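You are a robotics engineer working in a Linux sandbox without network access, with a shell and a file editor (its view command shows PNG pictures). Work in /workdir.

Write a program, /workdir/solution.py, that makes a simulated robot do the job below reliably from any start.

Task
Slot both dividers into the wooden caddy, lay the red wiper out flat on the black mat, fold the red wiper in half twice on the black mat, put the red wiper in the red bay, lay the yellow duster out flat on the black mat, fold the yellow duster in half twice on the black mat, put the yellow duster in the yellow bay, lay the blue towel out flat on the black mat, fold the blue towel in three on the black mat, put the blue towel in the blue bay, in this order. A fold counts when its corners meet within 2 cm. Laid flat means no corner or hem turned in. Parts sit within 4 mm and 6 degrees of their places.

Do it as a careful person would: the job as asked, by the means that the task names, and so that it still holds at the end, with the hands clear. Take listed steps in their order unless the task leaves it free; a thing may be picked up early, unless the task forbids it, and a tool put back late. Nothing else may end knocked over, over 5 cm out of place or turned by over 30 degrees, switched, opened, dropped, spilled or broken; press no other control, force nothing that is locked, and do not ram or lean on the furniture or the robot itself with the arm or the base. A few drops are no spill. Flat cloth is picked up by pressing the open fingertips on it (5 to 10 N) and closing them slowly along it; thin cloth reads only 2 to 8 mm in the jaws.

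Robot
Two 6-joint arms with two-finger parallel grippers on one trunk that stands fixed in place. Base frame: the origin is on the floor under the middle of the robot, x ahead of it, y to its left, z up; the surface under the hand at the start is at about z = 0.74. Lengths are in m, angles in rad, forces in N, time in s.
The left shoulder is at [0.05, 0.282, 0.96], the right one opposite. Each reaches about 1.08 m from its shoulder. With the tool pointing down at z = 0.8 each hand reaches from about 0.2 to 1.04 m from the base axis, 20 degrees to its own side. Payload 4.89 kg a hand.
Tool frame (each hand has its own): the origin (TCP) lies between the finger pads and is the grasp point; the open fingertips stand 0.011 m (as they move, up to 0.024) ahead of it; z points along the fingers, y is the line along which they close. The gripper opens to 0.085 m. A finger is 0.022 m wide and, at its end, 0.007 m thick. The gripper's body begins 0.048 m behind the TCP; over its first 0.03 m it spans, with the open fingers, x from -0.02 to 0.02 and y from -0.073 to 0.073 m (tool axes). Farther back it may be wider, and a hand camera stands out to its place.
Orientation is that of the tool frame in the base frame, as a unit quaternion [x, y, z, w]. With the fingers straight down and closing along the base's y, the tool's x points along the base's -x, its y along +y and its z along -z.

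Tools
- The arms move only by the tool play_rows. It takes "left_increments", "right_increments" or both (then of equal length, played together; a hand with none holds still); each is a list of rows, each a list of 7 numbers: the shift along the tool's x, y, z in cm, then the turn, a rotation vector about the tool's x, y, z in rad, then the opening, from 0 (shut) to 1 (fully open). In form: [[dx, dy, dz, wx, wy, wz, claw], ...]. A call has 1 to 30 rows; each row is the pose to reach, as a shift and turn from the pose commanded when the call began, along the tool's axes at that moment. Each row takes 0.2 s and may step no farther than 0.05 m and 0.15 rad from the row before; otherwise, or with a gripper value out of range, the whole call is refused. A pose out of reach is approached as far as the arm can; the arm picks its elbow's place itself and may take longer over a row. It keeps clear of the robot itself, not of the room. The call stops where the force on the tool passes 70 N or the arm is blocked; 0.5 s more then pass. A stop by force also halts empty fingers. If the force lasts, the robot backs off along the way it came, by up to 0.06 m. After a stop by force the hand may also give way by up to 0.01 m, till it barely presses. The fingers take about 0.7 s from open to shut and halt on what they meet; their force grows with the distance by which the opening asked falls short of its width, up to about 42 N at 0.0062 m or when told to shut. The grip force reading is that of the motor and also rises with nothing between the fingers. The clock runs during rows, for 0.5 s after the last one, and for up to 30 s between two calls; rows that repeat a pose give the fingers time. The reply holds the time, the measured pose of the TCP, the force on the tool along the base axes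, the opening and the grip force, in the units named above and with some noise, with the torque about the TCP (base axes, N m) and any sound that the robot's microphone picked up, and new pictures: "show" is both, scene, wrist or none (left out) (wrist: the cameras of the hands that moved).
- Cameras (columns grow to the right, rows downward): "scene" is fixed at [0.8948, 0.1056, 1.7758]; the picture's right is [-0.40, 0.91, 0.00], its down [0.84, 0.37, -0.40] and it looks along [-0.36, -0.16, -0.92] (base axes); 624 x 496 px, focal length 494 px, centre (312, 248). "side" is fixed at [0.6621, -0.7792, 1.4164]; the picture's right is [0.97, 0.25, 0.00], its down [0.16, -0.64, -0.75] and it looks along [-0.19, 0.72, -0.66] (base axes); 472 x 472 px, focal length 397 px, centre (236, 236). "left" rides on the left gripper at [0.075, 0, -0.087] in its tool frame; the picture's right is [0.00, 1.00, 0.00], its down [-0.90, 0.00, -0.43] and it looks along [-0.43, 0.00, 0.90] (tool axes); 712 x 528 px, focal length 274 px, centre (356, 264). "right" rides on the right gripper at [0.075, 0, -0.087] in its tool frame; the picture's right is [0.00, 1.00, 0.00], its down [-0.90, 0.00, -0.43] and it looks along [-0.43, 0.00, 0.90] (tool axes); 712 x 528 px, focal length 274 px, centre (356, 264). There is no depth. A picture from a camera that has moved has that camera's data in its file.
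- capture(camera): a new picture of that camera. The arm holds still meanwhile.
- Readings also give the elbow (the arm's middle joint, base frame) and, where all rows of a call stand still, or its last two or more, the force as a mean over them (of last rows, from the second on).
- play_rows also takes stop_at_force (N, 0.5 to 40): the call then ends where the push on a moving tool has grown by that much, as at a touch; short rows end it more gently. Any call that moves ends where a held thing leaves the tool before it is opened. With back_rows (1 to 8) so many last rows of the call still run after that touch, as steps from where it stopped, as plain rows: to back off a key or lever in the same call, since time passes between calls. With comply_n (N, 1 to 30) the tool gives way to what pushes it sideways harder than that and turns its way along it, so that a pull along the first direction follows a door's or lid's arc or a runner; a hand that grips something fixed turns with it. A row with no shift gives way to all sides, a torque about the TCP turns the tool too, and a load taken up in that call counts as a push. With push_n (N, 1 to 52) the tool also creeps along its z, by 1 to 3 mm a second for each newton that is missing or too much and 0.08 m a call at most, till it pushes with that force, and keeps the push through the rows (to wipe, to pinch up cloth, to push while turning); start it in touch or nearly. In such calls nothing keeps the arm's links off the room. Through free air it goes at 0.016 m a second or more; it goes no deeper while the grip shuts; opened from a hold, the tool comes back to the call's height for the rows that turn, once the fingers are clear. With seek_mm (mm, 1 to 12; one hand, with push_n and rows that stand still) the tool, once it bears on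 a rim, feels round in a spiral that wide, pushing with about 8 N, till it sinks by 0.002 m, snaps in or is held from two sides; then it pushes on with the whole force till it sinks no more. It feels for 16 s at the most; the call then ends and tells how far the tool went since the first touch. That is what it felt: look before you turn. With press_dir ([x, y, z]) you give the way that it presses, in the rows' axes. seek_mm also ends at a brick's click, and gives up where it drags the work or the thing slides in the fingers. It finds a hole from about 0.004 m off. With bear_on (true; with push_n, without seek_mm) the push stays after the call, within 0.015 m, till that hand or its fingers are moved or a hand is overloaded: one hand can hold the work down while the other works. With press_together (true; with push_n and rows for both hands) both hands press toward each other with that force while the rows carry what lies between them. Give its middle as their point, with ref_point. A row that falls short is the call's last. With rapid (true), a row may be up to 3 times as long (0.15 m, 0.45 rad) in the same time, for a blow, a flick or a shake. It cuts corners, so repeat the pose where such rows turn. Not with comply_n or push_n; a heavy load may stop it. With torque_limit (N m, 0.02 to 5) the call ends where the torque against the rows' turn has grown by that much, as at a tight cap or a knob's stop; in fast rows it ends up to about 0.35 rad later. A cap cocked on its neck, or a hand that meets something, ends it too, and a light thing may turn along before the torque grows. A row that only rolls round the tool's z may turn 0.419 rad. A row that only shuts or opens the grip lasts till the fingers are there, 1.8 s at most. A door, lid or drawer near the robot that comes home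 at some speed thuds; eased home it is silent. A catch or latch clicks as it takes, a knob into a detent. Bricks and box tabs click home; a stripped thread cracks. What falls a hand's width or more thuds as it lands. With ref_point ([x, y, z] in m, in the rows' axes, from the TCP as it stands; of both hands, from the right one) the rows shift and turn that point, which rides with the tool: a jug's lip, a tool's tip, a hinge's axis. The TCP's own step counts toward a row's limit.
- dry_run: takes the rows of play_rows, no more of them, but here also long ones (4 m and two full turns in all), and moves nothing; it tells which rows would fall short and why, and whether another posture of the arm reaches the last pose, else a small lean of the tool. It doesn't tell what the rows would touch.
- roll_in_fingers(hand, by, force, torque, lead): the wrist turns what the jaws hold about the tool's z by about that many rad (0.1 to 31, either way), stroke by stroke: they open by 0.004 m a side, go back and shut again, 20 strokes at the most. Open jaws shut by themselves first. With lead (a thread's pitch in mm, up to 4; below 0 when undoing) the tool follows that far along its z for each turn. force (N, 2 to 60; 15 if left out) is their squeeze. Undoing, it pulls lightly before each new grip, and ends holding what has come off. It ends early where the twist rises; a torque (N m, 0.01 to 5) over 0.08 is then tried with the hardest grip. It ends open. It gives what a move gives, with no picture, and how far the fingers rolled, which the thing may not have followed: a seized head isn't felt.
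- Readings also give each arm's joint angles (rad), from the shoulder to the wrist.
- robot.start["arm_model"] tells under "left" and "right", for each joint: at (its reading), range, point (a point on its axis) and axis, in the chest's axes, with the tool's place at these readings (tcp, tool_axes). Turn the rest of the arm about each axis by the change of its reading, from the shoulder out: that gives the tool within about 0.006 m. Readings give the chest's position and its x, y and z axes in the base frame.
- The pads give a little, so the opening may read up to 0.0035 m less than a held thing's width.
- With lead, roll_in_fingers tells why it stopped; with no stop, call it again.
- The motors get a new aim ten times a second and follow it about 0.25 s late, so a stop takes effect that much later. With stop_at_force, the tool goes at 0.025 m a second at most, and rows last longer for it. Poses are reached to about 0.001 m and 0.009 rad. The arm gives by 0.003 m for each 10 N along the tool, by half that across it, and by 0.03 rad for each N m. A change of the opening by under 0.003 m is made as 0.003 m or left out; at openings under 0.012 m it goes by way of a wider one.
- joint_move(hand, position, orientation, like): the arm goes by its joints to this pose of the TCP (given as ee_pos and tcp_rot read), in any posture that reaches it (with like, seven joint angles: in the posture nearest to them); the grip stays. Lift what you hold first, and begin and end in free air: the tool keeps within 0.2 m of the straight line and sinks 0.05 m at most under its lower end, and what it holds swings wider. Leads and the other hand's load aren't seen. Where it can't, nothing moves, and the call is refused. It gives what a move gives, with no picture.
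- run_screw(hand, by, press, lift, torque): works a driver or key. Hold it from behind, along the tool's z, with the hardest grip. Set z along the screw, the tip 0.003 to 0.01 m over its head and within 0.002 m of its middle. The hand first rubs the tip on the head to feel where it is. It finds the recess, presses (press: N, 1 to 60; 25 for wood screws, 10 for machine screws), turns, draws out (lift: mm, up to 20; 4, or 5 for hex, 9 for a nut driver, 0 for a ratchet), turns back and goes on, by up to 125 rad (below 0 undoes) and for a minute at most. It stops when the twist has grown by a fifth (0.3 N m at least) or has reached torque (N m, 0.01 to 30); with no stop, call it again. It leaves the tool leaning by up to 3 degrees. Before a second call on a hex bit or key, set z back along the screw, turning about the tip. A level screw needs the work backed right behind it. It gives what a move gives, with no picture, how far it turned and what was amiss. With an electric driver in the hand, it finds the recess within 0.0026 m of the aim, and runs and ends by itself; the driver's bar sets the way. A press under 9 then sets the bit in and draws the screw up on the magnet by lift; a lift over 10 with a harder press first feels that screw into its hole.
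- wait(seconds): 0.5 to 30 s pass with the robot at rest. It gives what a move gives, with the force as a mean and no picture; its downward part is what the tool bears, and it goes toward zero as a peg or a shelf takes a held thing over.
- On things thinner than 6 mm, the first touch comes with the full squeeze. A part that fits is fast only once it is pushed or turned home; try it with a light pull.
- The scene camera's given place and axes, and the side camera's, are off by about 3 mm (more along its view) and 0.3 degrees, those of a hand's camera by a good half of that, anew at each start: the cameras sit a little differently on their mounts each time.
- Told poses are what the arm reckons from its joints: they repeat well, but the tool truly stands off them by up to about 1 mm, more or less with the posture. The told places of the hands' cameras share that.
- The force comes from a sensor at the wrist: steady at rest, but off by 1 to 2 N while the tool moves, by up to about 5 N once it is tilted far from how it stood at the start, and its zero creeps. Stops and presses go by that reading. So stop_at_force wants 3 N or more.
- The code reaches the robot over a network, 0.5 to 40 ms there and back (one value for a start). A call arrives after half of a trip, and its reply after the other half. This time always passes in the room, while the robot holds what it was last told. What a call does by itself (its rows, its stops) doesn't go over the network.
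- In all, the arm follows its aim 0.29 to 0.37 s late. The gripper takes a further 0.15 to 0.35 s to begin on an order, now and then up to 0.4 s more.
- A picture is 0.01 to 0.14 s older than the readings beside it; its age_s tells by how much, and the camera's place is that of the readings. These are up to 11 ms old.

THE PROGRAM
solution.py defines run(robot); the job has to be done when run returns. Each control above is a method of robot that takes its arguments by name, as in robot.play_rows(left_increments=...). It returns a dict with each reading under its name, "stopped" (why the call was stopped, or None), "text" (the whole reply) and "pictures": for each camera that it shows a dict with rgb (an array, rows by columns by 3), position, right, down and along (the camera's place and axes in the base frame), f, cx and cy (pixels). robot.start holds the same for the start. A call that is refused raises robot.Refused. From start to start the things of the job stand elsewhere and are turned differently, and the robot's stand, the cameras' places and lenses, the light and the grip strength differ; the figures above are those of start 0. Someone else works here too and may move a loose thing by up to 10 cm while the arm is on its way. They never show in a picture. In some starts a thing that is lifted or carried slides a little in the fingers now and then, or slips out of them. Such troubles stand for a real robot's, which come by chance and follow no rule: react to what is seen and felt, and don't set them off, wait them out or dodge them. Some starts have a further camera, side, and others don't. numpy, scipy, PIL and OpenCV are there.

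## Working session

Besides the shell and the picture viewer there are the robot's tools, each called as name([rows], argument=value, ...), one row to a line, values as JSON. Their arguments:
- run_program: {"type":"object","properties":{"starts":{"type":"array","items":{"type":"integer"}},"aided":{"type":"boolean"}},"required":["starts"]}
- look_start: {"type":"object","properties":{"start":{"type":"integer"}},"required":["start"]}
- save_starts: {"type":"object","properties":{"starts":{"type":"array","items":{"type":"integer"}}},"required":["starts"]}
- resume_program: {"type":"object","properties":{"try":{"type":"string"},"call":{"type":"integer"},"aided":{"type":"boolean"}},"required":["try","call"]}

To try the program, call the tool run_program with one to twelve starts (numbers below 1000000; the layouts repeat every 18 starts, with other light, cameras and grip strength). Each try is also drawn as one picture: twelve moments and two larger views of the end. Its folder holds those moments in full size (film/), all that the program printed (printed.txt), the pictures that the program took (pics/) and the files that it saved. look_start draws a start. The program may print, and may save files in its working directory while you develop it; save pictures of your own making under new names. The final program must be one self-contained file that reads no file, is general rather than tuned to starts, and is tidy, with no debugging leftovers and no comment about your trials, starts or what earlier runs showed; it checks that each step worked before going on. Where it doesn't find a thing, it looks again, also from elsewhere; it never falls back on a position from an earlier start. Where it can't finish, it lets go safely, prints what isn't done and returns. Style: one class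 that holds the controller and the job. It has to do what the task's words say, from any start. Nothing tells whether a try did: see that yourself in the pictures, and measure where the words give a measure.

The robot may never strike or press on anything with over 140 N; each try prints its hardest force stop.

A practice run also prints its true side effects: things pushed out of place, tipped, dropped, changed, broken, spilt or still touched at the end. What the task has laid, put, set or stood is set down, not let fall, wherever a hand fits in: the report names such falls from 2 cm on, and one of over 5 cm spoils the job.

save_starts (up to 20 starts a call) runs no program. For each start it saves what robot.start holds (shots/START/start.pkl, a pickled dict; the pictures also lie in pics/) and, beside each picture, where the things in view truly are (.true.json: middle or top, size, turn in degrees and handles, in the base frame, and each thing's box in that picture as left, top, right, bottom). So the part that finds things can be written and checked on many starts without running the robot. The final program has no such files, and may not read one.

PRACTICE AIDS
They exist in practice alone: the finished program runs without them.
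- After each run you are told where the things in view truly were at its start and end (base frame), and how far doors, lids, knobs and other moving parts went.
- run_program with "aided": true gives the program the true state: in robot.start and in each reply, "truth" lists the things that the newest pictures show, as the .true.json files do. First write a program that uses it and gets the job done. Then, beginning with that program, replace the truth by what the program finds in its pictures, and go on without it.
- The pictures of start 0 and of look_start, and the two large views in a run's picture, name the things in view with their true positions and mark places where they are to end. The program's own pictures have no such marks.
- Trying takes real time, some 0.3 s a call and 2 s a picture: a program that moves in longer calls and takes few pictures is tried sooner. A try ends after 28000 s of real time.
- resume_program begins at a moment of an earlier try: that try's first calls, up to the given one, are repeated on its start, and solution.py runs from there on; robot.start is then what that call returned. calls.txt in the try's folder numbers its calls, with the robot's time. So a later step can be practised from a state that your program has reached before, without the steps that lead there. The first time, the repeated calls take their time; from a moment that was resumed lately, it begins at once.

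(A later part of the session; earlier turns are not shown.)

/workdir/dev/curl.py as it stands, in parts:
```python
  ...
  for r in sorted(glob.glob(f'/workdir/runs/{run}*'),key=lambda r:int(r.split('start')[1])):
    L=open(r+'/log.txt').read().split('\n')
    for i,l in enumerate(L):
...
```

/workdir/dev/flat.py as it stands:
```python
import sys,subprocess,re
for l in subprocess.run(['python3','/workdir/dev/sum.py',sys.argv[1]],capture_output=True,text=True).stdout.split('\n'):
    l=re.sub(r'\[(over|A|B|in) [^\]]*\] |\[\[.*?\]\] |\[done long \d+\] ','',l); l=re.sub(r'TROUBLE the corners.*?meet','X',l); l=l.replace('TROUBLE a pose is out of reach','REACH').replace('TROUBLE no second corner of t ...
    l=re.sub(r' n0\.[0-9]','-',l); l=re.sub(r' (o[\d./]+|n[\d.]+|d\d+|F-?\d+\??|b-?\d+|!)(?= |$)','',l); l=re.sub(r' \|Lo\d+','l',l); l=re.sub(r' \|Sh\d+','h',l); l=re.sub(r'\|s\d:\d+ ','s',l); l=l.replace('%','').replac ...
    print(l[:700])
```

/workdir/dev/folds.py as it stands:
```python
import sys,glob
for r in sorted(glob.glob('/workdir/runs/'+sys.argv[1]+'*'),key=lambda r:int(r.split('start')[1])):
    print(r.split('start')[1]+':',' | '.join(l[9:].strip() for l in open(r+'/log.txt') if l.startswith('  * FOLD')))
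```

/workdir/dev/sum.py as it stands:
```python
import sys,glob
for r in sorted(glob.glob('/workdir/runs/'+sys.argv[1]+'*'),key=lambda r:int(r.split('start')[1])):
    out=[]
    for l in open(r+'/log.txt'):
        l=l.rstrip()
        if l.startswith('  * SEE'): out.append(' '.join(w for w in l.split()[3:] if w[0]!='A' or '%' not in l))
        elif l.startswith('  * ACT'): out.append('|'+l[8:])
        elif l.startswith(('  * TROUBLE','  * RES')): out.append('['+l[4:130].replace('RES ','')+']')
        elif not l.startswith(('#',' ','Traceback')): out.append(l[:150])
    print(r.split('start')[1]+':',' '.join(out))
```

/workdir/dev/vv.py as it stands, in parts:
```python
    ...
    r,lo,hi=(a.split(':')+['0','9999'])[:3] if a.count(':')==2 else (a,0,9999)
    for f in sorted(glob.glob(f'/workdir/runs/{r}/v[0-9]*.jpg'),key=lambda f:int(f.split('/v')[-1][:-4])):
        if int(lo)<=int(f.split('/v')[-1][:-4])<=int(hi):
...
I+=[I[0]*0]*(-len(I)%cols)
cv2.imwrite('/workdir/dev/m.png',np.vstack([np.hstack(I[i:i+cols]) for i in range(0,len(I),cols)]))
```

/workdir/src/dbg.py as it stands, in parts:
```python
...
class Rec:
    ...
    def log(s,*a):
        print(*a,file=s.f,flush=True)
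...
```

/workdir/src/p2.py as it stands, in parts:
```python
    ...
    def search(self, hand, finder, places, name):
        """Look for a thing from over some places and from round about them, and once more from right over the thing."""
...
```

run_program(starts=[0,1,2,4,6,7,8,9,11,13,14,17], aided=true)

```text
start 0: the program ran to its end; ended at 621 s after 368 calls; force stops 0; side effects: wp wiper is still touched; picture: runs/117_start0/film.png
truly, at the start (base frame, m): long divider middle [0.747, -0.226, 0.772], turned -93.0 degrees; short divider middle [0.707, -0.224, 0.772], turned -93.0 degrees; red wiper middle [0.679, 0.157, 0.757], its own corners [[0.66, 0.254, 0.741], [0.626, 0.16, 0.741], [0.69, 0.133, 0.756], [0.663, 0.202, 0.76]], 22% lying open; black mat top [0.412, 0.125, 0.744], turned -90.0 degrees; red bay top [0.372, -0.155, 0.746], turned -90.0 degrees; yellow duster middle [0.84, 0.041, 0.757], its own corners [[0.856, 0.148, 0.744], [0.843, 0.069, 0.741], [0.777, -0.064, 0.741], [0.908, 0.047, 0.741]], 27% lying open; yellow bay top [0.562, -0.155, 0.746], turned -90.0 degrees; blue towel middle [0.606, 0.414, 0.757], its own corners [[0.647, 0.501, 0.741], [0.653, 0.398, 0.741], [0.601, 0.326, 0.741], [0.5, 0.364, 0.741]], 27% lying open; blue bay top [0.467, -0.31, 0.746], turned -90.0 degrees; wooden caddy middle [0.467, -0.225, 0.762], turned -90.0 degrees; divider rest middle [0.727, -0.225, 0.752], turned -93.0 degrees; red scrap tray middle [0.627, 0.565, 0.756], turned -90.0 degrees
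truly, at the end (base frame, m): long divider middle [0.747, -0.226, 0.772], turned -93.0 degrees; short divider middle [0.707, -0.224, 0.772], turned -93.0 degrees; red wiper middle [0.612, -0.019, 1.056], its own corners [[0.596, 0.034, 0.955], [0.595, -0.12, 1.082], [0.581, -0.075, 0.956], [0.6, 0.13, 1.069]], 19% lying open; black mat top [0.412, 0.125, 0.744], turned -90.0 degrees; red bay top [0.372, -0.155, 0.746], turned -90.0 degrees; yellow duster middle [0.548, -0.155, 0.75], its own corners [[0.493, -0.223, 0.748], [0.479, -0.206, 0.748], [0.481, -0.212, 0.747], [0.495, -0.215, 0.747]], 27% lying open; yellow bay top [0.562, -0.155, 0.746], turned -90.0 degrees; blue towel middle [0.475, -0.311, 0.751], its own corners [[0.597, -0.26, 0.749], [0.611, -0.353, 0.759], [0.339, -0.356, 0.761], [0.338, -0.268, 0.747]], 36% lying open; blue bay top [0.467, -0.31, 0.746], turned -90.0 degrees; divider rest middle [0.727, -0.225, 0.752], turned -93.0 degrees; wooden caddy middle [0.467, -0.225, 0.762], turned -90.0 degrees

start 1: the program ran to its end; ended at 701 s after 403 calls; force stops 0; side effects: wp wiper is still touched; picture: runs/117_start1/film.png
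truly, at the start (base frame, m): long divider middle [0.806, -0.235, 0.772], turned -95.0 degrees; short divider middle [0.766, -0.232, 0.772], turned -95.0 degrees; red wiper middle [0.73, -0.007, 0.757], its own corners [[0.682, 0.086, 0.741], [0.691, -0.011, 0.741], [0.792, -0.046, 0.741], [0.757, 0.059, 0.741]], 25% lying open; black mat top [0.462, 0.025, 0.744], turned -90.0 degrees; red bay top [0.422, -0.255, 0.746], turned -90.0 degrees; yellow duster middle [0.959, 0.036, 0.754], its own corners [[0.949, 0.148, 0.745], [0.959, 0.052, 0.741], [0.945, -0.09, 0.741], [1.03, 0.049, 0.741]], 26% lying open; yellow bay top [0.612, -0.255, 0.746], turned -90.0 degrees; blue towel middle [0.72, 0.284, 0.754], its own corners [[0.732, 0.382, 0.741], [0.773, 0.289, 0.741], [0.73, 0.195, 0.741], [0.595, 0.231, 0.741]], 33% lying open; blue bay top [0.517, -0.41, 0.746], turned -90.0 degrees; wooden caddy middle [0.517, -0.325, 0.762], turned -90.0 degrees; divider rest middle [0.786, -0.234, 0.752], turned -95.0 degrees
truly, at the end (base frame, m): long divider middle [0.806, -0.235, 0.772], turned -94.0 degrees; short divider middle [0.766, -0.232, 0.772], turned -94.0 degrees; red wiper middle [0.582, 0.02, 0.876], its own corners [[0.589, 0.057, 0.947], [0.535, 0.057, 0.846], [0.647, -0.015, 0.75], [0.565, 0.026, 0.852]], 13% lying open; black mat top [0.462, 0.025, 0.744], turned -90.0 degrees; red bay top [0.422, -0.255, 0.746], turned -90.0 degrees; yellow duster middle [0.594, -0.26, 0.749], its own corners [[0.532, -0.322, 0.747], [0.541, -0.324, 0.747], [0.533, -0.322, 0.755], [0.532, -0.319, 0.748]], 26% lying open; yellow bay top [0.612, -0.255, 0.746], turned -90.0 degrees; blue towel middle [0.525, -0.411, 0.75], its own corners [[0.639, -0.361, 0.754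], [0.647, -0.458, 0.747], [0.393, -0.46, 0.752], [0.395, -0.357, 0.751]], 37% lying open; blue bay top [0.517, -0.41, 0.746], turned -90.0 degrees; wooden caddy middle [0.517, -0.325, 0.762], turned -90.0 degrees; divider rest middle [0.786, -0.234, 0.752], turned -94.0 degrees; short stitching lock middle [0.672, -0.64, 0.748], turned -96.0 degrees
trouble: something slipped out of the fingers

start 2: the program ran to its end; ended at 702 s after 390 calls; force stops 0; side effects: none; picture: runs/117_start2/film.png
truly, at the start (base frame, m): long divider middle [0.865, -0.258, 0.772], turned -88.0 degrees; short divider middle [0.825, -0.259, 0.772], turned -88.0 degrees; red wiper middle [0.769, 0.092, 0.758], its own corners [[0.74, 0.187, 0.756], [0.711, 0.093, 0.741], [0.817, 0.056, 0.741], [0.773, 0.172, 0.741]], 27% lying open; black mat top [0.512, 0.075, 0.744], turned -90.0 degrees; red bay top [0.472, -0.205, 0.746], turned -90.0 degrees; yellow duster middle [0.967, 0.114, 0.754], its own corners [[0.963, 0.228, 0.741], [0.952, 0.137, 0.74], [0.959, -0.035, 0.741], [0.984, 0.149, 0.75]], 25% lying open; yellow bay top [0.662, -0.205, 0.746], turned -90.0 degrees; blue towel middle [0.684, 0.349, 0.756], its own corners [[0.716, 0.425, 0.741], [0.714, 0.32, 0.741], [0.681, 0.248, 0.741], [0.562, 0.387, 0.742]], 35% lying open; blue bay top [0.567, -0.36, 0.746], turned -90.0 degrees; wooden caddy middle [0.567, -0.275, 0.762], turned -90.0 degrees; red scrap tray middle [0.727, 0.515, 0.756], turned -90.0 degrees; divider rest middle [0.845, -0.259, 0.752], turned -88.0 degrees; blue impeller middle [0.677, 0.64, 0.758], turned -78.0 degrees
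truly, at the end (base frame, m): long divider middle [0.865, -0.258, 0.772], turned -88.0 degrees; short divider middle [0.825, -0.259, 0.772], turned -88.0 degrees; red wiper middle [0.564, 0.076, 0.749], its own corners [[0.501, 0.017, 0.745], [0.517, 0.014, 0.745], [0.517, 0.005, 0.751], [0.499, 0.015, 0.747]], 27% lying open; black mat top [0.512, 0.075, 0.744], turned -90.0 degrees; red bay top [0.472, -0.205, 0.746], turned -90.0 degrees; yellow duster middle [0.967, 0.114, 0.754], its own corners [[0.963, 0.228, 0.741], [0.952, 0.137, 0.74], [0.959, -0.035, 0.741], [0.984, 0.149, 0.75]], 25% lying open; yellow bay top [0.662, -0.205, 0.746], turned -90.0 degrees; blue towel middle [0.576, -0.36, 0.752], its own corners [[0.449, -0.402, 0.762], [0.444, -0.321, 0.747], [0.682, -0.31, 0.765], [0.7, -0.398, 0.751]], 33% lying open; blue bay top [0.567, -0.36, 0.746], turned -90.0 degrees; wooden caddy middle [0.567, -0.275, 0.762], turned -90.0 degrees; red scrap tray middle [0.727, 0.515, 0.756], turned -90.0 degrees; blue impeller middle [0.677, 0.64, 0.758], turned -78.0 degrees; divider rest middle [0.845, -0.259, 0.752], turned -88.0 degrees; cracked impeller middle [0.787, 0.64, 0.758], turned -90.0 degrees

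start 4: the program ran to its end; ended at 621 s after 391 calls; force stops 0; side effects: wp duster is still touched; picture: runs/117_start4/film.png
truly, at the start (base frame, m): long divider middle [0.807, -0.296, 0.772], turned -84.0 degrees; short divider middle [0.767, -0.3, 0.772], turned -84.0 degrees; red wiper middle [0.713, 0.046, 0.756], its own corners [[0.658, 0.137, 0.741], [0.666, 0.048, 0.741], [0.756, 0.022, 0.741], [0.737, 0.111, 0.743]], 22% lying open; black mat top [0.462, 0.025, 0.744], turned -90.0 degrees; red bay top [0.422, -0.255, 0.746], turned -90.0 degrees; yellow duster middle [0.926, 0.032, 0.754], its own corners [[0.902, 0.147, 0.741], [0.901, 0.059, 0.741], [0.915, -0.089, 0.741], [1.004, 0.055, 0.741]], 30% lying open; yellow bay top [0.612, -0.255, 0.746], turned -90.0 degrees; blue towel middle [0.677, 0.297, 0.757], its own corners [[0.746, 0.383, 0.741], [0.731, 0.27, 0.741], [0.674, 0.212, 0.741], [0.557, 0.255, 0.741]], 30% lying open; blue bay top [0.517, -0.41, 0.746], turned -90.0 degrees; divider rest middle [0.787, -0.298, 0.752], turned -84.0 degrees; wooden caddy middle [0.517, -0.325, 0.762], turned -90.0 degrees; short stitching lock middle [0.672, -0.64, 0.748], turned -96.0 degrees; long stitching lock middle [0.802, -0.64, 0.748], turned -87.0 degrees; long stitching lock middle [0.672, -0.69, 0.748], turned -90.0 degrees; medium stitching lock middle [0.802, -0.69, 0.748], turned -93.0 degrees
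truly, at the end (base frame, m): long divider middle [0.807, -0.296, 0.772], turned -84.0 degrees; short divider middle [0.767, -0.3, 0.772], turned -84.0 degrees; red wiper middle [0.713, 0.046, 0.756], its own corners [[0.658, 0.137, 0.741], [0.666, 0.048, 0.741], [0.756, 0.022, 0.741], [0.737, 0.111, 0.743]], 22% lying open; black mat top [0.462, 0.025, 0.744], turned -90.0 degrees; red bay top [0.422, -0.255, 0.746], turned -90.0 degrees; yellow duster middle [0.608, 0.0, 1.001], its own corners [[0.594, -0.085, 1.06], [0.588, -0.126, 0.92], [0.586, 0.085, 0.868], [0.594, 0.078, 1.075]], 10% lying open; yellow bay top [0.612, -0.255, 0.746], turned -90.0 degrees; blue towel middle [0.677, 0.297, 0.757], its own corners [[0.746, 0.383, 0.741], [0.731, 0.27, 0.741], [0.674, 0.212, 0.741], [0.557, 0.255, 0.741]], 30% lying open; blue bay top [0.517, -0.41, 0.746], turned -90.0 degrees; wooden caddy middle [0.517, -0.325, 0.762], turned -90.0 degrees; divider rest middle [0.787, -0.298, 0.752], turned -84.0 degrees
trouble: something slipped out of the fingers

start 6: the program ran to its end; ended at 620 s after 383 calls; force stops 0; side effects: wp duster is still touched; picture: runs/117_start6/film.png
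truly, at the start (base frame, m): long divider middle [0.863, -0.186, 0.772], turned -86.0 degrees; short divider middle [0.823, -0.188, 0.772], turned -86.0 degrees; red wiper middle [0.763, 0.116, 0.756], its own corners [[0.716, 0.207, 0.741], [0.713, 0.115, 0.741], [0.804, 0.081, 0.741], [0.779, 0.192, 0.741]], 25% lying open; black mat top [0.512, 0.075, 0.744], turned -90.0 degrees; red bay top [0.472, -0.205, 0.746], turned -90.0 degrees; yellow duster middle [0.978, 0.13, 0.754], its own corners [[0.94, 0.242, 0.741], [0.98, 0.147, 0.74], [0.982, 0.005, 0.741], [1.061, 0.168, 0.741]], 35% lying open; yellow bay top [0.662, -0.205, 0.746], turned -90.0 degrees; blue towel middle [0.725, 0.375, 0.756], its own corners [[0.764, 0.456, 0.741], [0.782, 0.364, 0.742], [0.708, 0.29, 0.741], [0.629, 0.365, 0.741]], 28% lying open; blue bay top [0.567, -0.36, 0.746], turned -90.0 degrees; wooden caddy middle [0.567, -0.275, 0.762], turned -90.0 degrees; red scrap tray middle [0.727, 0.515, 0.756], turned -90.0 degrees; divider rest middle [0.843, -0.187, 0.752], turned -86.0 degrees; short stitching lock middle [0.722, -0.59, 0.748], turned -96.0 degrees; long stitching lock middle [0.722, -0.64, 0.748], turned -90.0 degrees; long stitching lock middle [0.852, -0.59, 0.748], turned -87.0 degrees; blue impeller middle [0.677, 0.64, 0.758], turned -78.0 degrees
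truly, at the end (base frame, m): long divider middle [0.863, -0.186, 0.772], turned -86.0 degrees; short divider middle [0.823, -0.188, 0.772], turned -86.0 degrees; red wiper middle [0.761, 0.115, 0.754], its own corners [[0.711, 0.208, 0.741], [0.725, 0.106, 0.741], [0.802, 0.078, 0.741], [0.779, 0.192, 0.741]], 26% lying open; black mat top [0.512, 0.075, 0.744], turned -90.0 degrees; red bay top [0.472, -0.205, 0.746], turned -90.0 degrees; yellow duster middle [0.603, -0.029, 1.056], its own corners [[0.594, -0.198, 1.093], [0.641, -0.061, 0.984], [0.612, 0.087, 1.076], [0.593, -0.029, 0.944]], 17% lying open; yellow bay top [0.662, -0.205, 0.746], turned -90.0 degrees; blue towel middle [0.58, -0.359, 0.751], its own corners [[0.455, -0.405, 0.747], [0.438, -0.317, 0.749], [0.712, -0.321, 0.747], [0.712, -0.391, 0.747]], 35% lying open; blue bay top [0.567, -0.36, 0.746], turned -90.0 degrees; wooden caddy middle [0.567, -0.275, 0.762], turned -90.0 degrees; divider rest middle [0.843, -0.187, 0.752], turned -86.0 degrees

start 7: the program ran to its end; ended at 686 s after 387 calls; force stops 0; side effects: wp duster is still touched; picture: runs/117_start7/film.png
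truly, at the start (base frame, m): long divider middle [0.693, -0.311, 0.772], turned -100.0 degrees; short divider middle [0.654, -0.304, 0.772], turned -100.0 degrees; red wiper middle [0.625, -0.038, 0.756], its own corners [[0.586, 0.06, 0.76], [0.564, -0.022, 0.741], [0.666, -0.074, 0.741], [0.629, 0.037, 0.743]], 24% lying open; black mat top [0.362, -0.025, 0.744], turned -90.0 degrees; red bay top [0.322, -0.305, 0.746], turned -90.0 degrees; yellow duster middle [0.802, -0.02, 0.753], its own corners [[0.811, 0.097, 0.741], [0.782, 0.007, 0.74], [0.746, -0.125, 0.741], [0.829, 0.009, 0.778]], 23% lying open; yellow bay top [0.512, -0.305, 0.746], turned -90.0 degrees; blue towel middle [0.586, 0.245, 0.757], its own corners [[0.622, 0.317, 0.741], [0.583, 0.241, 0.741], [0.557, 0.151, 0.741], [0.473, 0.203, 0.741]], 27% lying open; blue bay top [0.417, -0.46, 0.746], turned -90.0 degrees; divider rest middle [0.673, -0.307, 0.752], turned -100.0 degrees; wooden caddy middle [0.417, -0.375, 0.762], turned -90.0 degrees
truly, at the end (base frame, m): long divider middle [0.693, -0.311, 0.772], turned -100.0 degrees; short divider middle [0.654, -0.304, 0.772], turned -100.0 degrees; red wiper middle [0.621, -0.04, 0.754], its own corners [[0.556, 0.045, 0.741], [0.565, -0.021, 0.741], [0.666, -0.076, 0.741], [0.625, 0.035, 0.742]], 27% lying open; black mat top [0.362, -0.025, 0.744], turned -90.0 degrees; red bay top [0.322, -0.305, 0.746], turned -90.0 degrees; yellow duster middle [0.402, -0.027, 0.748], its own corners [[0.341, -0.086, 0.75], [0.338, -0.084, 0.75], [0.339, -0.084, 0.745], [0.349, -0.088, 0.745]], 25% lying open; yellow bay top [0.512, -0.305, 0.746], turned -90.0 degrees; blue towel middle [0.586, 0.245, 0.757], its own corners [[0.622,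 0.317, 0.741], [0.583, 0.241, 0.741], [0.557, 0.151, 0.741], [0.473, 0.203, 0.741]], 27% lying open; blue bay top [0.417, -0.46, 0.746], turned -90.0 degrees; red scrap tray middle [0.577, 0.415, 0.756], turned -90.0 degrees; blue impeller middle [0.527, 0.54, 0.758], turned -78.0 degrees; wooden caddy middle [0.417, -0.375, 0.762], turned -90.0 degrees; divider rest middle [0.673, -0.307, 0.752], turned -100.0 degrees; cracked impeller middle [0.637, 0.54, 0.758], turned -90.0 degrees
trouble: the corners of the yellow cloth do not meet

start 8: the program ran to its end; ended at 622 s after 374 calls; force stops 0; side effects: wp wiper is still touched; picture: runs/117_start8/film.png
truly, at the start (base frame, m): long divider middle [0.869, -0.218, 0.772], turned -72.0 degrees; short divider middle [0.831, -0.231, 0.772], turned -72.0 degrees; red wiper middle [0.775, 0.136, 0.758], its own corners [[0.716, 0.223, 0.758], [0.71, 0.139, 0.742], [0.831, 0.101, 0.741], [0.793, 0.208, 0.741]], 24% lying open; black mat top [0.512, 0.125, 0.744], turned -90.0 degrees; red bay top [0.472, -0.155, 0.746], turned -90.0 degrees; yellow duster middle [0.973, 0.147, 0.753], its own corners [[0.956, 0.261, 0.741], [0.949, 0.17, 0.74], [0.94, 0.021, 0.741], [0.976, 0.175, 0.763]], 23% lying open; yellow bay top [0.662, -0.155, 0.746], turned -90.0 degrees; blue towel middle [0.685, 0.417, 0.757], its own corners [[0.704, 0.509, 0.741], [0.726, 0.397, 0.741], [0.666, 0.329, 0.741], [0.572, 0.373, 0.741]], 26% lying open; blue bay top [0.567, -0.31, 0.746], turned -90.0 degrees; long stitching lock middle [0.722, -0.59, 0.748], turned -90.0 degrees; short stitching lock middle [0.722, -0.54, 0.748], turned -96.0 degrees; medium stitching lock middle [0.722, -0.64, 0.748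], turned -84.0 degrees; red scrap tray middle [0.727, 0.565, 0.756], turned -90.0 degrees
truly, at the end (base frame, m): long divider middle [0.869, -0.218, 0.772], turned -72.0 degrees; short divider middle [0.831, -0.231, 0.772], turned -72.0 degrees; red wiper middle [0.595, -0.018, 1.032], its own corners [[0.623, 0.089, 1.06], [0.6, -0.084, 1.093], [0.619, -0.136, 0.928], [0.59, -0.096, 1.023]], 14% lying open; black mat top [0.512, 0.125, 0.744], turned -90.0 degrees; red bay top [0.472, -0.155, 0.746], turned -90.0 degrees; yellow duster middle [0.973, 0.147, 0.753], its own corners [[0.956, 0.261, 0.741], [0.949, 0.17, 0.74], [0.94, 0.021, 0.741], [0.976, 0.175, 0.763]], 23% lying open; yellow bay top [0.662, -0.155, 0.746], turned -90.0 degrees; blue towel middle [0.563, -0.316, 0.753], its own corners [[0.679, -0.362, 0.762], [0.618, -0.304, 0.747], [0.424, -0.342, 0.752], [0.443, -0.348, 0.754]], 35% lying open; blue bay top [0.567, -0.31, 0.746], turned -90.0 degrees; wooden caddy middle [0.567, -0.225, 0.762], turned -90.0 degrees; divider rest middle [0.85, -0.224, 0.752], turned -72.0 degrees
trouble: the corners of the blue cloth do not meet

start 9: the program ran to its end; ended at 677 s after 379 calls; force stops 0; side effects: wp duster is still touched; picture: runs/117_start9/film.png
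truly, at the start (base frame, m): long divider middle [0.884, -0.261, 0.772], turned -75.0 degrees; short divider middle [0.845, -0.272, 0.772], turned -75.0 degrees; red wiper middle [0.755, 0.108, 0.756], its own corners [[0.705, 0.199, 0.759], [0.694, 0.117, 0.741], [0.8, 0.088, 0.741], [0.738, 0.187, 0.745]], 21% lying open; black mat top [0.512, 0.075, 0.744], turned -90.0 degrees; red bay top [0.472, -0.205, 0.746], turned -90.0 degrees; yellow duster middle [0.954, 0.109, 0.756], its own corners [[0.992, 0.213, 0.743], [0.954, 0.131, 0.74], [0.879, 0.003, 0.741], [0.961, 0.138, 0.777]], 23% lying open; yellow bay top [0.662, -0.205, 0.746], turned -90.0 degrees; blue towel middle [0.748, 0.371, 0.756], its own corners [[0.781, 0.459, 0.741], [0.807, 0.351, 0.742], [0.753, 0.256, 0.744], [0.641, 0.367, 0.741]], 29% lying open; blue bay top [0.567, -0.36, 0.746], turned -90.0 degrees; wooden caddy middle [0.567, -0.275, 0.762], turned -90.0 degrees; red scrap tray middle [0.727, 0.515, 0.756], turned -90.0 degrees; divider rest middle [0.864, -0.267, 0.752], turned -75.0 degrees
truly, at the end (base frame, m): long divider middle [0.884, -0.261, 0.772], turned -75.0 degrees; short divider middle [0.845, -0.272, 0.772], turned -75.0 degrees; red wiper middle [0.753, 0.106, 0.753], its own corners [[0.682, 0.183, 0.749], [0.693, 0.117, 0.741], [0.8, 0.091, 0.741], [0.738, 0.185, 0.746]], 22% lying open; black mat top [0.512, 0.075, 0.744], turned -90.0 degrees; red bay top [0.472, -0.206, 0.746], turned -90.0 degrees; yellow duster middle [0.599, -0.042, 1.001], its own corners [[0.599, -0.128, 0.835], [0.599, -0.116, 1.08], [0.598, 0.07, 1.08], [0.598, -0.14, 1.059]], 12% lying open; yellow bay top [0.662, -0.206, 0.746], turned -90.0 degrees; blue towel middle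 [0.574, -0.36, 0.75], its own corners [[0.443, -0.31, 0.749], [0.442, -0.409, 0.747], [0.696, -0.409, 0.756], [0.711, -0.314, 0.747]], 40% lying open; blue bay top [0.567, -0.361, 0.746], turned -90.0 degrees; wooden caddy middle [0.567, -0.275, 0.762], turned -90.0 degrees
trouble: the blue cloth does not lie in its bay
trouble: the blue cloth goes back to the mat

start 11: the program ran to its end; ended at 623 s after 349 calls; force stops 0; side effects: wp wiper is still touched; picture: runs/117_start11/film.png
truly, at the start (base frame, m): long divider middle [0.863, -0.236, 0.772], turned -90.0 degrees; short divider middle [0.823, -0.236, 0.772], turned -90.0 degrees; red wiper middle [0.771, 0.062, 0.756], its own corners [[0.714, 0.152, 0.755], [0.718, 0.065, 0.741], [0.816, 0.028, 0.741], [0.743, 0.114, 0.764]], 23% lying open; black mat top [0.512, 0.075, 0.744], turned -90.0 degrees; red bay top [0.472, -0.205, 0.746], turned -90.0 degrees; yellow duster middle [0.967, 0.075, 0.756], its own corners [[0.954, 0.179, 0.741], [0.952, 0.088, 0.741], [0.941, -0.056, 0.741], [1.036, 0.113, 0.741]], 29% lying open; yellow bay top [0.662, -0.205, 0.746], turned -90.0 degrees; blue towel middle [0.729, 0.341, 0.755], its own corners [[0.731, 0.412, 0.748], [0.772, 0.351, 0.742], [0.783, 0.266, 0.741], [0.625, 0.291, 0.741]], 27% lying open; blue bay top [0.567, -0.36, 0.746], turned -90.0 degrees; wooden caddy middle [0.567, -0.275, 0.762], turned -90.0 degrees; divider rest middle [0.843, -0.236, 0.752], turned -90.0 degrees; short stitching lock middle [0.722, -0.59, 0.748], turned -96.0 degrees; red scrap tray middle [0.727, 0.515, 0.756], turned -90.0 degrees
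truly, at the end (base frame, m): long divider middle [0.863, -0.236, 0.772], turned -90.0 degrees; short divider middle [0.823, -0.236, 0.772], turned -90.0 degrees; red wiper middle [0.506, 0.065, 0.748], its own corners [[0.612, -0.024, 0.745], [0.639, 0.176, 0.745], [0.387, 0.172, 0.745], [0.39, -0.009, 0.752]], 81% lying open; black mat top [0.512, 0.075, 0.744], turned -90.0 degrees; red bay top [0.472, -0.205, 0.746], turned -90.0 degrees; yellow duster middle [0.967, 0.075, 0.756], its own corners [[0.954, 0.179, 0.741], [0.952, 0.088, 0.741], [0.941, -0.056, 0.741], [1.036, 0.113, 0.741]], 29% lying open; yellow bay top [0.662, -0.205, 0.746], turned -90.0 degrees; blue towel middle [0.558, -0.369, 0.755], its own corners [[0.589, -0.395, 0.755], [0.687, -0.402, 0.756], [0.432, -0.394, 0.766], [0.413, -0.399, 0.75]], 36% lying open; blue bay top [0.567, -0.36, 0.746], turned -90.0 degrees; wooden caddy middle [0.567, -0.275, 0.762], turned -90.0 degrees

start 13: the program ran to its end; ended at 700 s after 385 calls; force stops 0; side effects: wp wiper is still touched; picture: runs/117_start13/film.png
truly, at the start (base frame, m): long divider middle [0.814, -0.199, 0.772], turned -106.0 degrees; short divider middle [0.776, -0.188, 0.772], turned -106.0 degrees; red wiper middle [0.714, 0.115, 0.757], its own corners [[0.705, 0.214, 0.757], [0.666, 0.129, 0.741], [0.761, 0.063, 0.741], [0.705, 0.186, 0.771]], 22% lying open; black mat top [0.462, 0.125, 0.744], turned -90.0 degrees; red bay top [0.422, -0.155, 0.746], turned -90.0 degrees; yellow duster middle [0.938, 0.138, 0.755], its own corners [[0.928, 0.249, 0.741], [0.933, 0.16, 0.74], [0.888, 0.014, 0.741], [1.014, 0.172, 0.741]], 31% lying open; yellow bay top [0.612, -0.155, 0.746],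 turned -90.0 degrees; blue towel middle [0.704, 0.37, 0.755], its own corners [[0.75, 0.463, 0.741], [0.742, 0.341, 0.741], [0.7, 0.274, 0.743], [0.719, 0.409, 0.774]], 25% lying open; blue bay top [0.517, -0.31, 0.746], turned -90.0 degrees; wooden caddy middle [0.517, -0.225, 0.762], turned -90.0 degrees; divider rest middle [0.795, -0.194, 0.752], turned -106.0 degrees; red scrap tray middle [0.677, 0.565, 0.756], turned -90.0 degrees; blue impeller middle [0.627, 0.69, 0.758], turned -78.0 degrees; short stitching lock middle [0.672, -0.54, 0.748], turned -96.0 degrees; cracked impeller middle [0.737, 0.69, 0.758], turned -90.0 degrees
truly, at the end (base frame, m): long divider middle [0.814, -0.199, 0.772], turned -106.0 degrees; short divider middle [0.776, -0.188, 0.772], turned -106.0 degrees; red wiper middle [0.318, 0.126, 0.829], its own corners [[0.299, 0.072, 0.766], [0.316, 0.075, 0.76], [0.327, 0.075, 0.764], [0.308, 0.058, 0.791]], 9% lying open; black mat top [0.462, 0.125, 0.744], turned -90.0 degrees; red bay top [0.422, -0.155, 0.746], turned -90.0 degrees; yellow duster middle [0.593, -0.157, 0.752], its own corners [[0.52, -0.208, 0.747], [0.519, -0.204, 0.749], [0.542, -0.223, 0.748], [0.551, -0.221, 0.747]], 27% lying open; yellow bay top [0.612, -0.155, 0.746], turned -90.0 degrees; blue towel middle [0.521, -0.311, 0.75], its own corners [[0.644, -0.357, 0.748], [0.643, -0.264, 0.747], [0.389, -0.257, 0.747], [0.399, -0.36, 0.747]], 38% lying open; blue bay top [0.517, -0.31, 0.746], turned -90.0 degrees; red scrap tray middle [0.677, 0.565, 0.756], turned -90.0 degrees; blue impeller middle [0.627, 0.69, 0.758], turned -78.0 degrees; cracked impeller middle [0.737, 0.69, 0.758], turned -90.0 degrees; wooden caddy middle [0.517, -0.225, 0.762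], turned -90.0 degrees

start 14: the program ran to its end; ended at 621 s after 359 calls; force stops 1, the hardest at 70 N; side effects: none; picture: runs/117_start14/film.png
truly, at the start (base frame, m): long divider middle [0.727, -0.31, 0.772], turned -79.0 degrees; short divider middle [0.688, -0.318, 0.772], turned -79.0 degrees; red wiper middle [0.609, 0.018, 0.755], its own corners [[0.569, 0.12, 0.756], [0.544, 0.027, 0.741], [0.651, -0.019, 0.741], [0.637, 0.108, 0.741]], 31% lying open; black mat top [0.362, 0.025, 0.744], turned -90.0 degrees; red bay top [0.322, -0.255, 0.746], turned -90.0 degrees; yellow duster middle [0.814, 0.011, 0.753], its own corners [[0.824, 0.125, 0.741], [0.8, 0.038, 0.74], [0.795, -0.139, 0.741], [0.833, 0.056, 0.763]], 23% lying open; yellow bay top [0.512, -0.255, 0.746], turned -90.0 degrees; blue towel middle [0.619, 0.292, 0.758], its own corners [[0.639, 0.372, 0.741], [0.671, 0.321, 0.741], [0.605, 0.2, 0.741], [0.515, 0.245, 0.741]], 25% lying open; blue bay top [0.417, -0.41, 0.746], turned -90.0 degrees; wooden caddy middle [0.417, -0.325, 0.762], turned -90.0 degrees; divider rest middle [0.707, -0.314, 0.752], turned -79.0 degrees; short stitching lock middle [0.572, -0.64, 0.748], turned -96.0 degrees; long stitching lock middle [0.702, -0.64, 0.748], turned -87.0 degrees; red scrap tray middle [0.577, 0.465, 0.756], turned -90.0 degrees; long stitching lock middle [0.572, -0.69, 0.748], turned -90.0 degrees
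truly, at the end (base frame, m): long divider middle [0.727, -0.31, 0.772], turned -79.0 degrees; short divider middle [0.688, -0.318, 0.772], turned -79.0 degrees; red wiper middle [0.304, -0.259, 0.75], its own corners [[0.244, -0.319, 0.753], [0.248, -0.319, 0.757], [0.249, -0.325, 0.747], [0.245, -0.322, 0.747]], 26% lying open; black mat top [0.362, 0.025, 0.744], turned -90.0 degrees; red bay top [0.322, -0.255, 0.746], turned -90.0 degrees; yellow duster middle [0.814, 0.011, 0.753], its own corners [[0.824, 0.125, 0.741], [0.8, 0.038, 0.74], [0.795, -0.139, 0.741], [0.833, 0.056, 0.763]], 23% lying open; yellow bay top [0.512, -0.255, 0.746], turned -90.0 degrees; blue towel middle [0.428, -0.408, 0.751], its own corners [[0.53, -0.354, 0.749], [0.554, -0.454, 0.747], [0.297, -0.455, 0.748], [0.299, -0.352, 0.747]], 37% lying open; blue bay top [0.417, -0.41, 0.746], turned -90.0 degrees; wooden caddy middle [0.417, -0.325, 0.762], turned -90.0 degrees; red scrap tray middle [0.577, 0.465, 0.756], turned -90.0 degrees; blue impeller middle [0.527, 0.59, 0.758], turned -78.0 degrees; cracked impeller middle [0.637, 0.59, 0.758], turned -90.0 degrees
trouble: stopped in row 1 (left hand): the force on the tool passed its limit at 70 N (the readings are from after the stop); the commanded pose is now the measured one

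start 17: the program ran to its end; ended at 620 s after 356 calls; force stops 0; side effects: wp duster is still touched; picture: runs/117_start17/film.png
truly, at the start (base frame, m): long divider middle [0.754, -0.154, 0.772], turned -110.0 degrees; short divider middle [0.717, -0.141, 0.772], turned -110.0 degrees; red wiper middle [0.683, 0.217, 0.758], its own corners [[0.639, 0.307, 0.758], [0.635, 0.213, 0.741], [0.721, 0.196, 0.741], [0.661, 0.285, 0.748]], 20% lying open; black mat top [0.412, 0.175, 0.744], turned -90.0 degrees; red bay top [0.372, -0.105, 0.746], turned -90.0 degrees; yellow duster middle [0.912, 0.21, 0.753], its own corners [[0.871, 0.312, 0.741], [0.905, 0.226, 0.74], [0.951, 0.083, 0.741], [0.953, 0.276, 0.741]], 31% lying open; yellow bay top [0.562, -0.105, 0.746], turned -90.0 degrees; blue towel middle [0.669, 0.463, 0.756], its own corners [[0.7, 0.544, 0.741], [0.724, 0.439, 0.741], [0.664, 0.376, 0.741], [0.562, 0.444, 0.743]], 25% lying open; blue bay top [0.467, -0.26, 0.746], turned -90.0 degrees; wooden caddy middle [0.467, -0.175, 0.762], turned -90.0 degrees; divider rest middle [0.735, -0.147, 0.752], turned -110.0 degrees; red scrap tray middle [0.627, 0.615, 0.756], turned -90.0 degrees; blue impeller middle [0.577, 0.74, 0.758], turned -78.0 degrees; cracked impeller middle [0.687, 0.74, 0.758], turned -90.0 degrees
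truly, at the end (base frame, m): long divider middle [0.754, -0.154, 0.772], turned -110.0 degrees; short divider middle [0.717, -0.141, 0.772], turned -110.0 degrees; red wiper middle [0.358, -0.107, 0.75], its own corners [[0.306, -0.174, 0.751], [0.303, -0.166, 0.747], [0.291, -0.163, 0.75], [0.29, -0.16, 0.758]], 28% lying open; black mat top [0.412, 0.175, 0.744], turned -90.0 degrees; red bay top [0.372, -0.105, 0.746], turned -90.0 degrees; yellow duster middle [0.612, 0.012, 1.058], its own corners [[0.572, 0.068, 1.02], [0.593, 0.044, 1.175], [0.592, 0.075, 0.993], [0.669, -0.03, 0.907]], 14% lying open; yellow bay top [0.562, -0.106, 0.746], turned -90.0 degrees; blue towel middle [0.455, -0.268, 0.752], its own corners [[0.308, -0.296, 0.747], [0.333, -0.283, 0.751], [0.59, -0.31, 0.747], [0.456, -0.3, 0.747]], 40% lying open; blue bay top [0.467, -0.261, 0.746], turned -90.0 degrees; wooden caddy middle [0.467, -0.175, 0.762], turned -90.0 degrees; divider rest middle [0.735, -0.147, 0.752], turned -110.0 degrees; short stitching lock middle [0.622, -0.49, 0.748], turned -96.0 degrees
```

```bash
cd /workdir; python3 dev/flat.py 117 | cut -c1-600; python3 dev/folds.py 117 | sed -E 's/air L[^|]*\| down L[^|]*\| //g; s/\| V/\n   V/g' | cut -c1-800
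```

```text
0: 27 Sh-h 98 P99 s100 s100 [flat 165] 38 [stowed 243] 27 Slh 42 Sh 97 s99 [flat 405] 51 28 27 [stowed 549] 22 Sll
1: 26 Slh 98 s98 s100 [flat 139] 53 27 26 [stowed 277] 33 Sh 46 Sh 71 P96 P99 P[TROUBLE something slipped out of the fingers] 29 Sh 78 P95 P98 s99 s100 [flat 614] 41 [stowed 689] 23 S
2: 35 Sh 98 P90 s91 s92 P88 s88 P99 Sh 97 P98 P99 s99 s100 [flat 354] 42 [stowed 426] 30 Slh 88 Sh 96 s95 s98 [flat 599] 51 28
4: 30 Slh 76 Sh 47 Sl-lh 76 P84 Sh-h-h-lh 35 Sl [TROUBLE something slipped out of the fingers] 25 Sllh
6: 28 Slh-h 69 Sh 98 P97 P98 s100 s100 [flat 270] 36 [stowed 343] 35 Slh-h 66 Sh 45 Sh 69 P79 Sh
7: 23 Sh 70 Slh 98 P96 s99 s100 [flat 230] 52 30 [X] 30 Slh-h 87 P92 s94 s94 s96 s97 P97 s100 s99 s100 [flat 575] 50 26
8: 26 Sh 94 P99 s100 [flat 128] 33 [X] 33 Sl-l-hh-h 61 P64 Sh 65 Sh 97 P99 s99 [flat 501] 39 [stowed 578] 26 Sh
9: 29 Sh 85 P97 P98 s98 s98 s100 [flat 186] 34 [TROUBLE the blue cloth does not lie in its bay] [TROUBLE the blue cloth goes back to the mat] 22 Sh 76 P76 P78 Sh-h 85 P98 P97 s100 s99 [flat 564] 41 [stowed 639] 23 Sh
11: 27 Sh 91 P95 s96 s97 s93 s94 P98 P96 s100 s100 s100 [flat 275] 42 [stowed 350] 23 Sl-lh 54 Slh-h 86 P90 P
13: 31 Sh 70 P97 s100 s100 [flat 142] 52 27 27 [stowed 293] 25 Sh 67 P97 s98 s98 [flat 416] 37 [stowed 494] 24 Sh 80 P98 s99 [flat 598] 53 28
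14: 25 Sh-h 96 P[TROUBLE stopped in row 1 (left hand): the force on the tool passed its limit at 70 N (the readings are from after the stop); t] 45 Sh 73 P98 P99 s99 [flat 245] 41 [stowed 317] 36 Sh 93 P91 P97 s93 s96 s99 s99 [flat 482] 53 27 26
17: 25 Sh-h 85 P100 s100 [flat 152] 41 [stowed 228] 22 Sh 86 P96 s98 s99 [flat 338] 50 28 27 [stowed 480] 31 Sh 46 Sh 48 S

0: V1b | 48 48 | down -42,138 50,134 46,-139 -54,-134 h22 | Q278/102/289/91 a7 o2.8/2.8 -42,137 46,135 48,-139 -52,-134 h22 | air -95,-54 -99,30 89,50 106,-26 | down -108,-45 -112,40 110,47 110,-41 h43 | BAY o5.6 -126,-49 -140,44 132,47 133,-41 h22 
   V0y | Q250/129/259/128 a9 o2.0/2.0 d230 F2 L-15,-10 R1,3 h14 | c1.0 | air -10,10 8,-5 8,-4 -6,-2 | down -8,11 7,-5 -9,0 9,-6 =24 h25 | Q130/130/139/143 a15 o2.0 o2.4 -8,11 7,-5 -9,0 10,-7 =26 h25 | air -14,9 6,-5 7,-2 0,-2 | down -9,11 -3,-2 8,-7 4,-2 =25 h26 | Q125/127/140/138 a12 o2.4 -8,11 -3,-1 8,-7 4,-2 =24 h21 | air -10,10 6,-8 5,0 -2,-2 | down 6,-2 -8,1 -6,9 9,-8 =23 h26 | BAY o2.0 6,-2 -8,1 -6,9 8,-8 =22 h26
1: V0y | Q257/128/252/128 a2 o2.0/2.0 d237 F2 L3,-2 R0,-1 h8 | c-0.5 | air 5,-1 -5,1 -3,2 3,-3 | down 4,-1 -9,3 4,-3 1,0 =14 h21 | Q127/130/132/135 a2 o4.0 o2.9 4,0 -9,4 4,-4 1,0 =15 h16 | air 4,0 -2,1 -4,1 2,-3 | down 2,0 -6,2 2,-2 0,2 =9 h20 | Q127/131/130/133 a2 o2.3 3,0 -6,2 2,-2 0,1 =9 h13 | air 2,0 -1,0 -3,2 2,-2 | down 2,0 -6,2 2,-3 2,0 =11 h21 | BAY o2.3 2,0 -6,2 2,-3 2,0 =11 h15 
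   V1b | 47 49 | down -39,142 61,130 40,-142 -63,-132 h21 | Q284/102/281/102 a4 o2.9/2.9 -39,142 61,131 40,-142 -62,-131 h9 | air -100,-37 -87,45 95,40 92,-49 | down -103,-46 -116,44 111,52 109,-50 h37 | BAY o7.6 -120,-48 -128,49 126,51 124,-52 h30
2: V1b | 50 46 | down 43,-139 -59,-134 -43,143 60,131 h21 | Q283/103/281/103 a3 o2.4/2.4 42,-139 -60,-134 -42,142 60,132 h15 | air 94,42 96,-30 -84,-42 -106,30 | down 108,46 114,-36 -108,-42 -113,32 h33 | BAY o7.5 120,44 125,-37 -113,-48 -131,40 h34 
   V0r | Q253/129/254/121 a6 o2.7/2.4 d232 F1 L0,1 R-4,-14 h19 | c-0.2 | air 11,-3 -14,-1 -7,6 10,-1 | down 8,-4 -10,-1 10,-2 -8,8 =20 h26 | Q127/130/137/145 a9 o2.7 o3.7 7,-4 -10,0 9,-2 -7,8 =20 h21 | down 8,-3 -8,-1 10,-2 -10,7 =21 h29
4: 
6: V1b | 57 58 | down 26,-139 -58,-134 -24,140 55,134 h20 | Q278/87/286/91 a5 o1.9/2.9 26,-138 -59,-132 -19,138 52,132 h17 | air 90,47 109,-29 -103,-39 -97,21 | down 102,50 112,-35 -104,-40 -110,24 h34 | BAY o5.6 124,46 141,-42 -133,-38 -133,32 h25
7: V0y | Q256/129/257/129 a2 o2.0/2.0 d233 F3 L1,1 R0,0 h15 | c0.5 | air 17,-15 18,-21 -22,22 -12,15 | down 16,-19 20,-26 -18,19 -20,26 =67 h24 | Q125/136/151/163 a30 o2.0 o8.4 16,-19 20,-26 -17,19 -20,26 =66 h21 
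   V1y | Q251/126/257/123 a5 o2.0/2.0 d240 F3 L-3,-4 R-9,-1 h15 | c1.0 | air -1,0 3,0 1,2 -3,-2 | down 2,-1 -6,0 2,1 4,-1 =11 h26 | Q125/131/130/129 a4 o2.0 o3.2 2,0 -7,0 2,0 4,0 =12 h16 | air -4,2 2,0 2,0 -1,-2
8: V1b | 43 56 | down -45,133 40,140 44,-131 -38,-143 h25 | Q280/81/282/90 a4 o2.4/2.9 -45,132 35,138 40,-130 -30,-138 h24 
   V0b | 47 44 | down 61,126 -36,136 -55,-137 29,-124 h32 | Q276/95/285/102 a8 o2.9/2.4 62,127 -34,137 -60,-134 30,-130 h22 | air -114,22 -67,-32 100,-7 80,18 | down -127,18 -81,-34 113,5 94,11 h31 | BAY o3.5 -138,23 -77,-35 117,3 98,9 h37
9: V0b | 48 45 | down -38,138 42,132 44,-134 -46,-137 h24 | Q281/93/282/75 a7 o2.4/3.2 -33,138 36,134 42,-136 -46,-136 h25 | air 22,-21 -134,52 54,76 59,-106 | down 29,-24 -186,38 57,90 99,-104 h33 | BAY o2.0 32,-22 -200,34 66,92 103,-106 h34 | BAY ! 32,-22 -200,34 66,92 103,-106 h34 
   V1b | 43 50 | down -46,-136 54,-136 46,138 -55,134 h21 | Q282/104/280/102 a5 o2.4/2.8 -47,-136 54,-136 46,138 -54,134 h10 | air 92,-38 86,44 -110,39 -68,-46 | down 120,-50 120,48 -108,44 -132,-42 h36 | BAY o7.6 130,-50 131,48 -123,48 -138,-46 h28
11: V0b | 48 46 | down -47,136 56,135 46,-136 -56,-136 h22 | Q283/104/280/103 a6 o2.8/2.8 -47,136 54,136 47,-136 -55,-136 h10 | air -48,-5 -120,-6 72,18 96,-8 | down -60,1 -154,-8 97,1 116,6 h32 | BAY o5.3 -59,-2 -157,4 98,-4 117,2 h33
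13: V0y | Q254/126/259/129 a4 o2.0/2.4 d238 F3 L1,-2 R2,-4 h8 | c-5.0 | air 12,3 12,-4 2,1 -26,0 | down 14,-3 -31,12 14,-8 4,-1 =49 h28 | Q128/132/140/134 a8 o1.7 o2.7 14,-3 -32,12 14,-8 4,-1 =49 h27 | air 10,5 6,5 -8,9 -8,-19 | down 12,-4 -20,8 13,-8 -5,6 =37 h36 | Q126/136/135/145 a11 o2.4 12,-5 -20,8 13,-9 -5,5 =37 h20 | air 11,0 9,0 -11,10 -9,-10 | down 13,-6 -18,7 -9,8 14,-10 =36 h28 | BAY o2.0 13,-6 -18,7 -9,9 14,-10 =36 h27 
   V1b | 47 48 | down 42,129 -44,126 -44,-144 46,-111 h30 | Q277/95/283/98 a8 o2.7/2.7 45,127 -47,129 -48,-143 49,-112 h28 | air -98,46 -93,-44 99,-44 91,42 | down -104,47 -108,-44 111,-53 101,50 h35 | BAY o6.5 -125,48 -124,-46 130,-52 120,50 h27 
   V0r | Q257/127/259/128 a3 o2.7/2.7 d233 F2 L1,4 R2,0 h12 | c2.5 | air 6,-3 9,-6 -1,0 -14,10 | down -2,-3 7,-6 -12,10 8,-1 =27 h26 | Q125/134/144/136 a11 o4.4 o8.8 -3,-3 6,-5 -11,9 7,-1 =25 h19
14: V1b | 46 45 | down -38,140 61,130 39,-140 -62,-129 h20 | Q283/102/277/104 a6 o2.9/2.9 -38,140 62,129 38,-141 -62,-129 h11 | air -107,-44 -84,42 98,38 92,-36 | down -100,-42 -116,44 108,50 106,-53 h36 | BAY o5.2 -110,-50 -134,50 123,51 121,-52 h35 
   V0r | Q258/129/259/129 a1 o2.9/2.9 d234 F2 L4,3 R3,1 h11 | c-0.7 | air 4,-2 -3,4 -1,0 -1,-2 | down -3,0 2,-5 2,1 -2,3 =11 h27 | Q129/133/132/130 a4 o2.9 o4.1 -3,0 2,-5 2,1 -2,3 =12 h15 | air 1,0 -5,2 1,2 3,-5 | down -5,3 3,-3 2,0 0,-1 =11 h22 | Q129/133/128/131 a1 o3.5 -5,3 3,-3 2,0 0,-1 =11 h14 | air 3,-7 -2,-8 0,10 -2,5 | down -2,4 2,1 2,-2 -2,-2 =12 h24
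17: V0b | 48 48 | down -53,-138 51,-136 53,136 -50,139 h21 | Q283/103/279/104 a4 o2.9/2.9 -53,-138 49,-136 53,136 -50,138 h8 | air 94,-21 72,-14 -123,10 -44,24 | down 106,-2 81,-15 -145,14 -42,2 h28 | BAY o3.5 114,-1 89,-14 -168,13 -34,3 h28 
   V1r | Q258/127/256/128 a2 o2.9/2.0 d233 F2 L-3,-1 R1,-2 h9 | c-1.2 | air -8,7 -8,3 9,-4 6,-5 | down -10,3 8,-4 -8,5 9,-5 =22 h31 | Q127/129/133/145 a10 o2.3 o3.5 -10,4 8,-4 -8,6 9,-5 =22 h24 | air -8,5 -2,0 6,-5 4,0 | down 5,-4 -9,4 -4,6 9,-5 =21 h31 | Q127/127/133/140 a10 o2.3 5,-4 -9,4 -4,6 9,-5 =21 h19 | air -9,10 -3,-4 7,-8 5,2 | down -6,0 6,-3 -8,8 8,-6 =22 h27 | BAY o2.9 -6,0 6,-3 -8,8 8,-6 =22 h21
```

```bash
cd /workdir; cat > dev/ff.py <<'E'
import glob,cv2,numpy as np,re,sys
# ff.py runglob regex cols w crop
I=[]; cols,w,cr=map(int,sys.argv[3:6])
for r in sorted(glob.glob('/workdir/runs/'+sys.argv[1]),key=lambda r:(r[14:17],int(r.split('start')[1]))):
    n=0
    for l in open(r+'/log.txt').read().split('\n'):
        m=re.match(r'#(\d+)',l)
        if m: n=int(m[1])
        if re.search(sys.argv[2],l):
            im=cv2.imread(f'{r}/f{n:03d}.jpg')
            if im is None: continue
            c=cv2.resize(im[cr:661-cr,cr:661-cr],(w,w),interpolation=cv2.INTER_AREA); cv2.putText(c,r.split('start')[1]+f':{n} '+' '.join(l.split()[-2:]),(4,18),0,.55,(0,255,0),1,cv2.LINE_AA); I.append(c)
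I+=[I[0]*0]*(-len(I)%cols)
cv2.imwrite('/workdir/dev/m.png',np.vstack([np.hstack(I[i:i+cols]) for i in range(0,len(I),cols)]))
E
python3 dev/ff.py '117_*' 'FOLD Q2[78]\d/|BAY .*\d{3},.*\d{2},' 6 330 0
```

```text
(no output)
```

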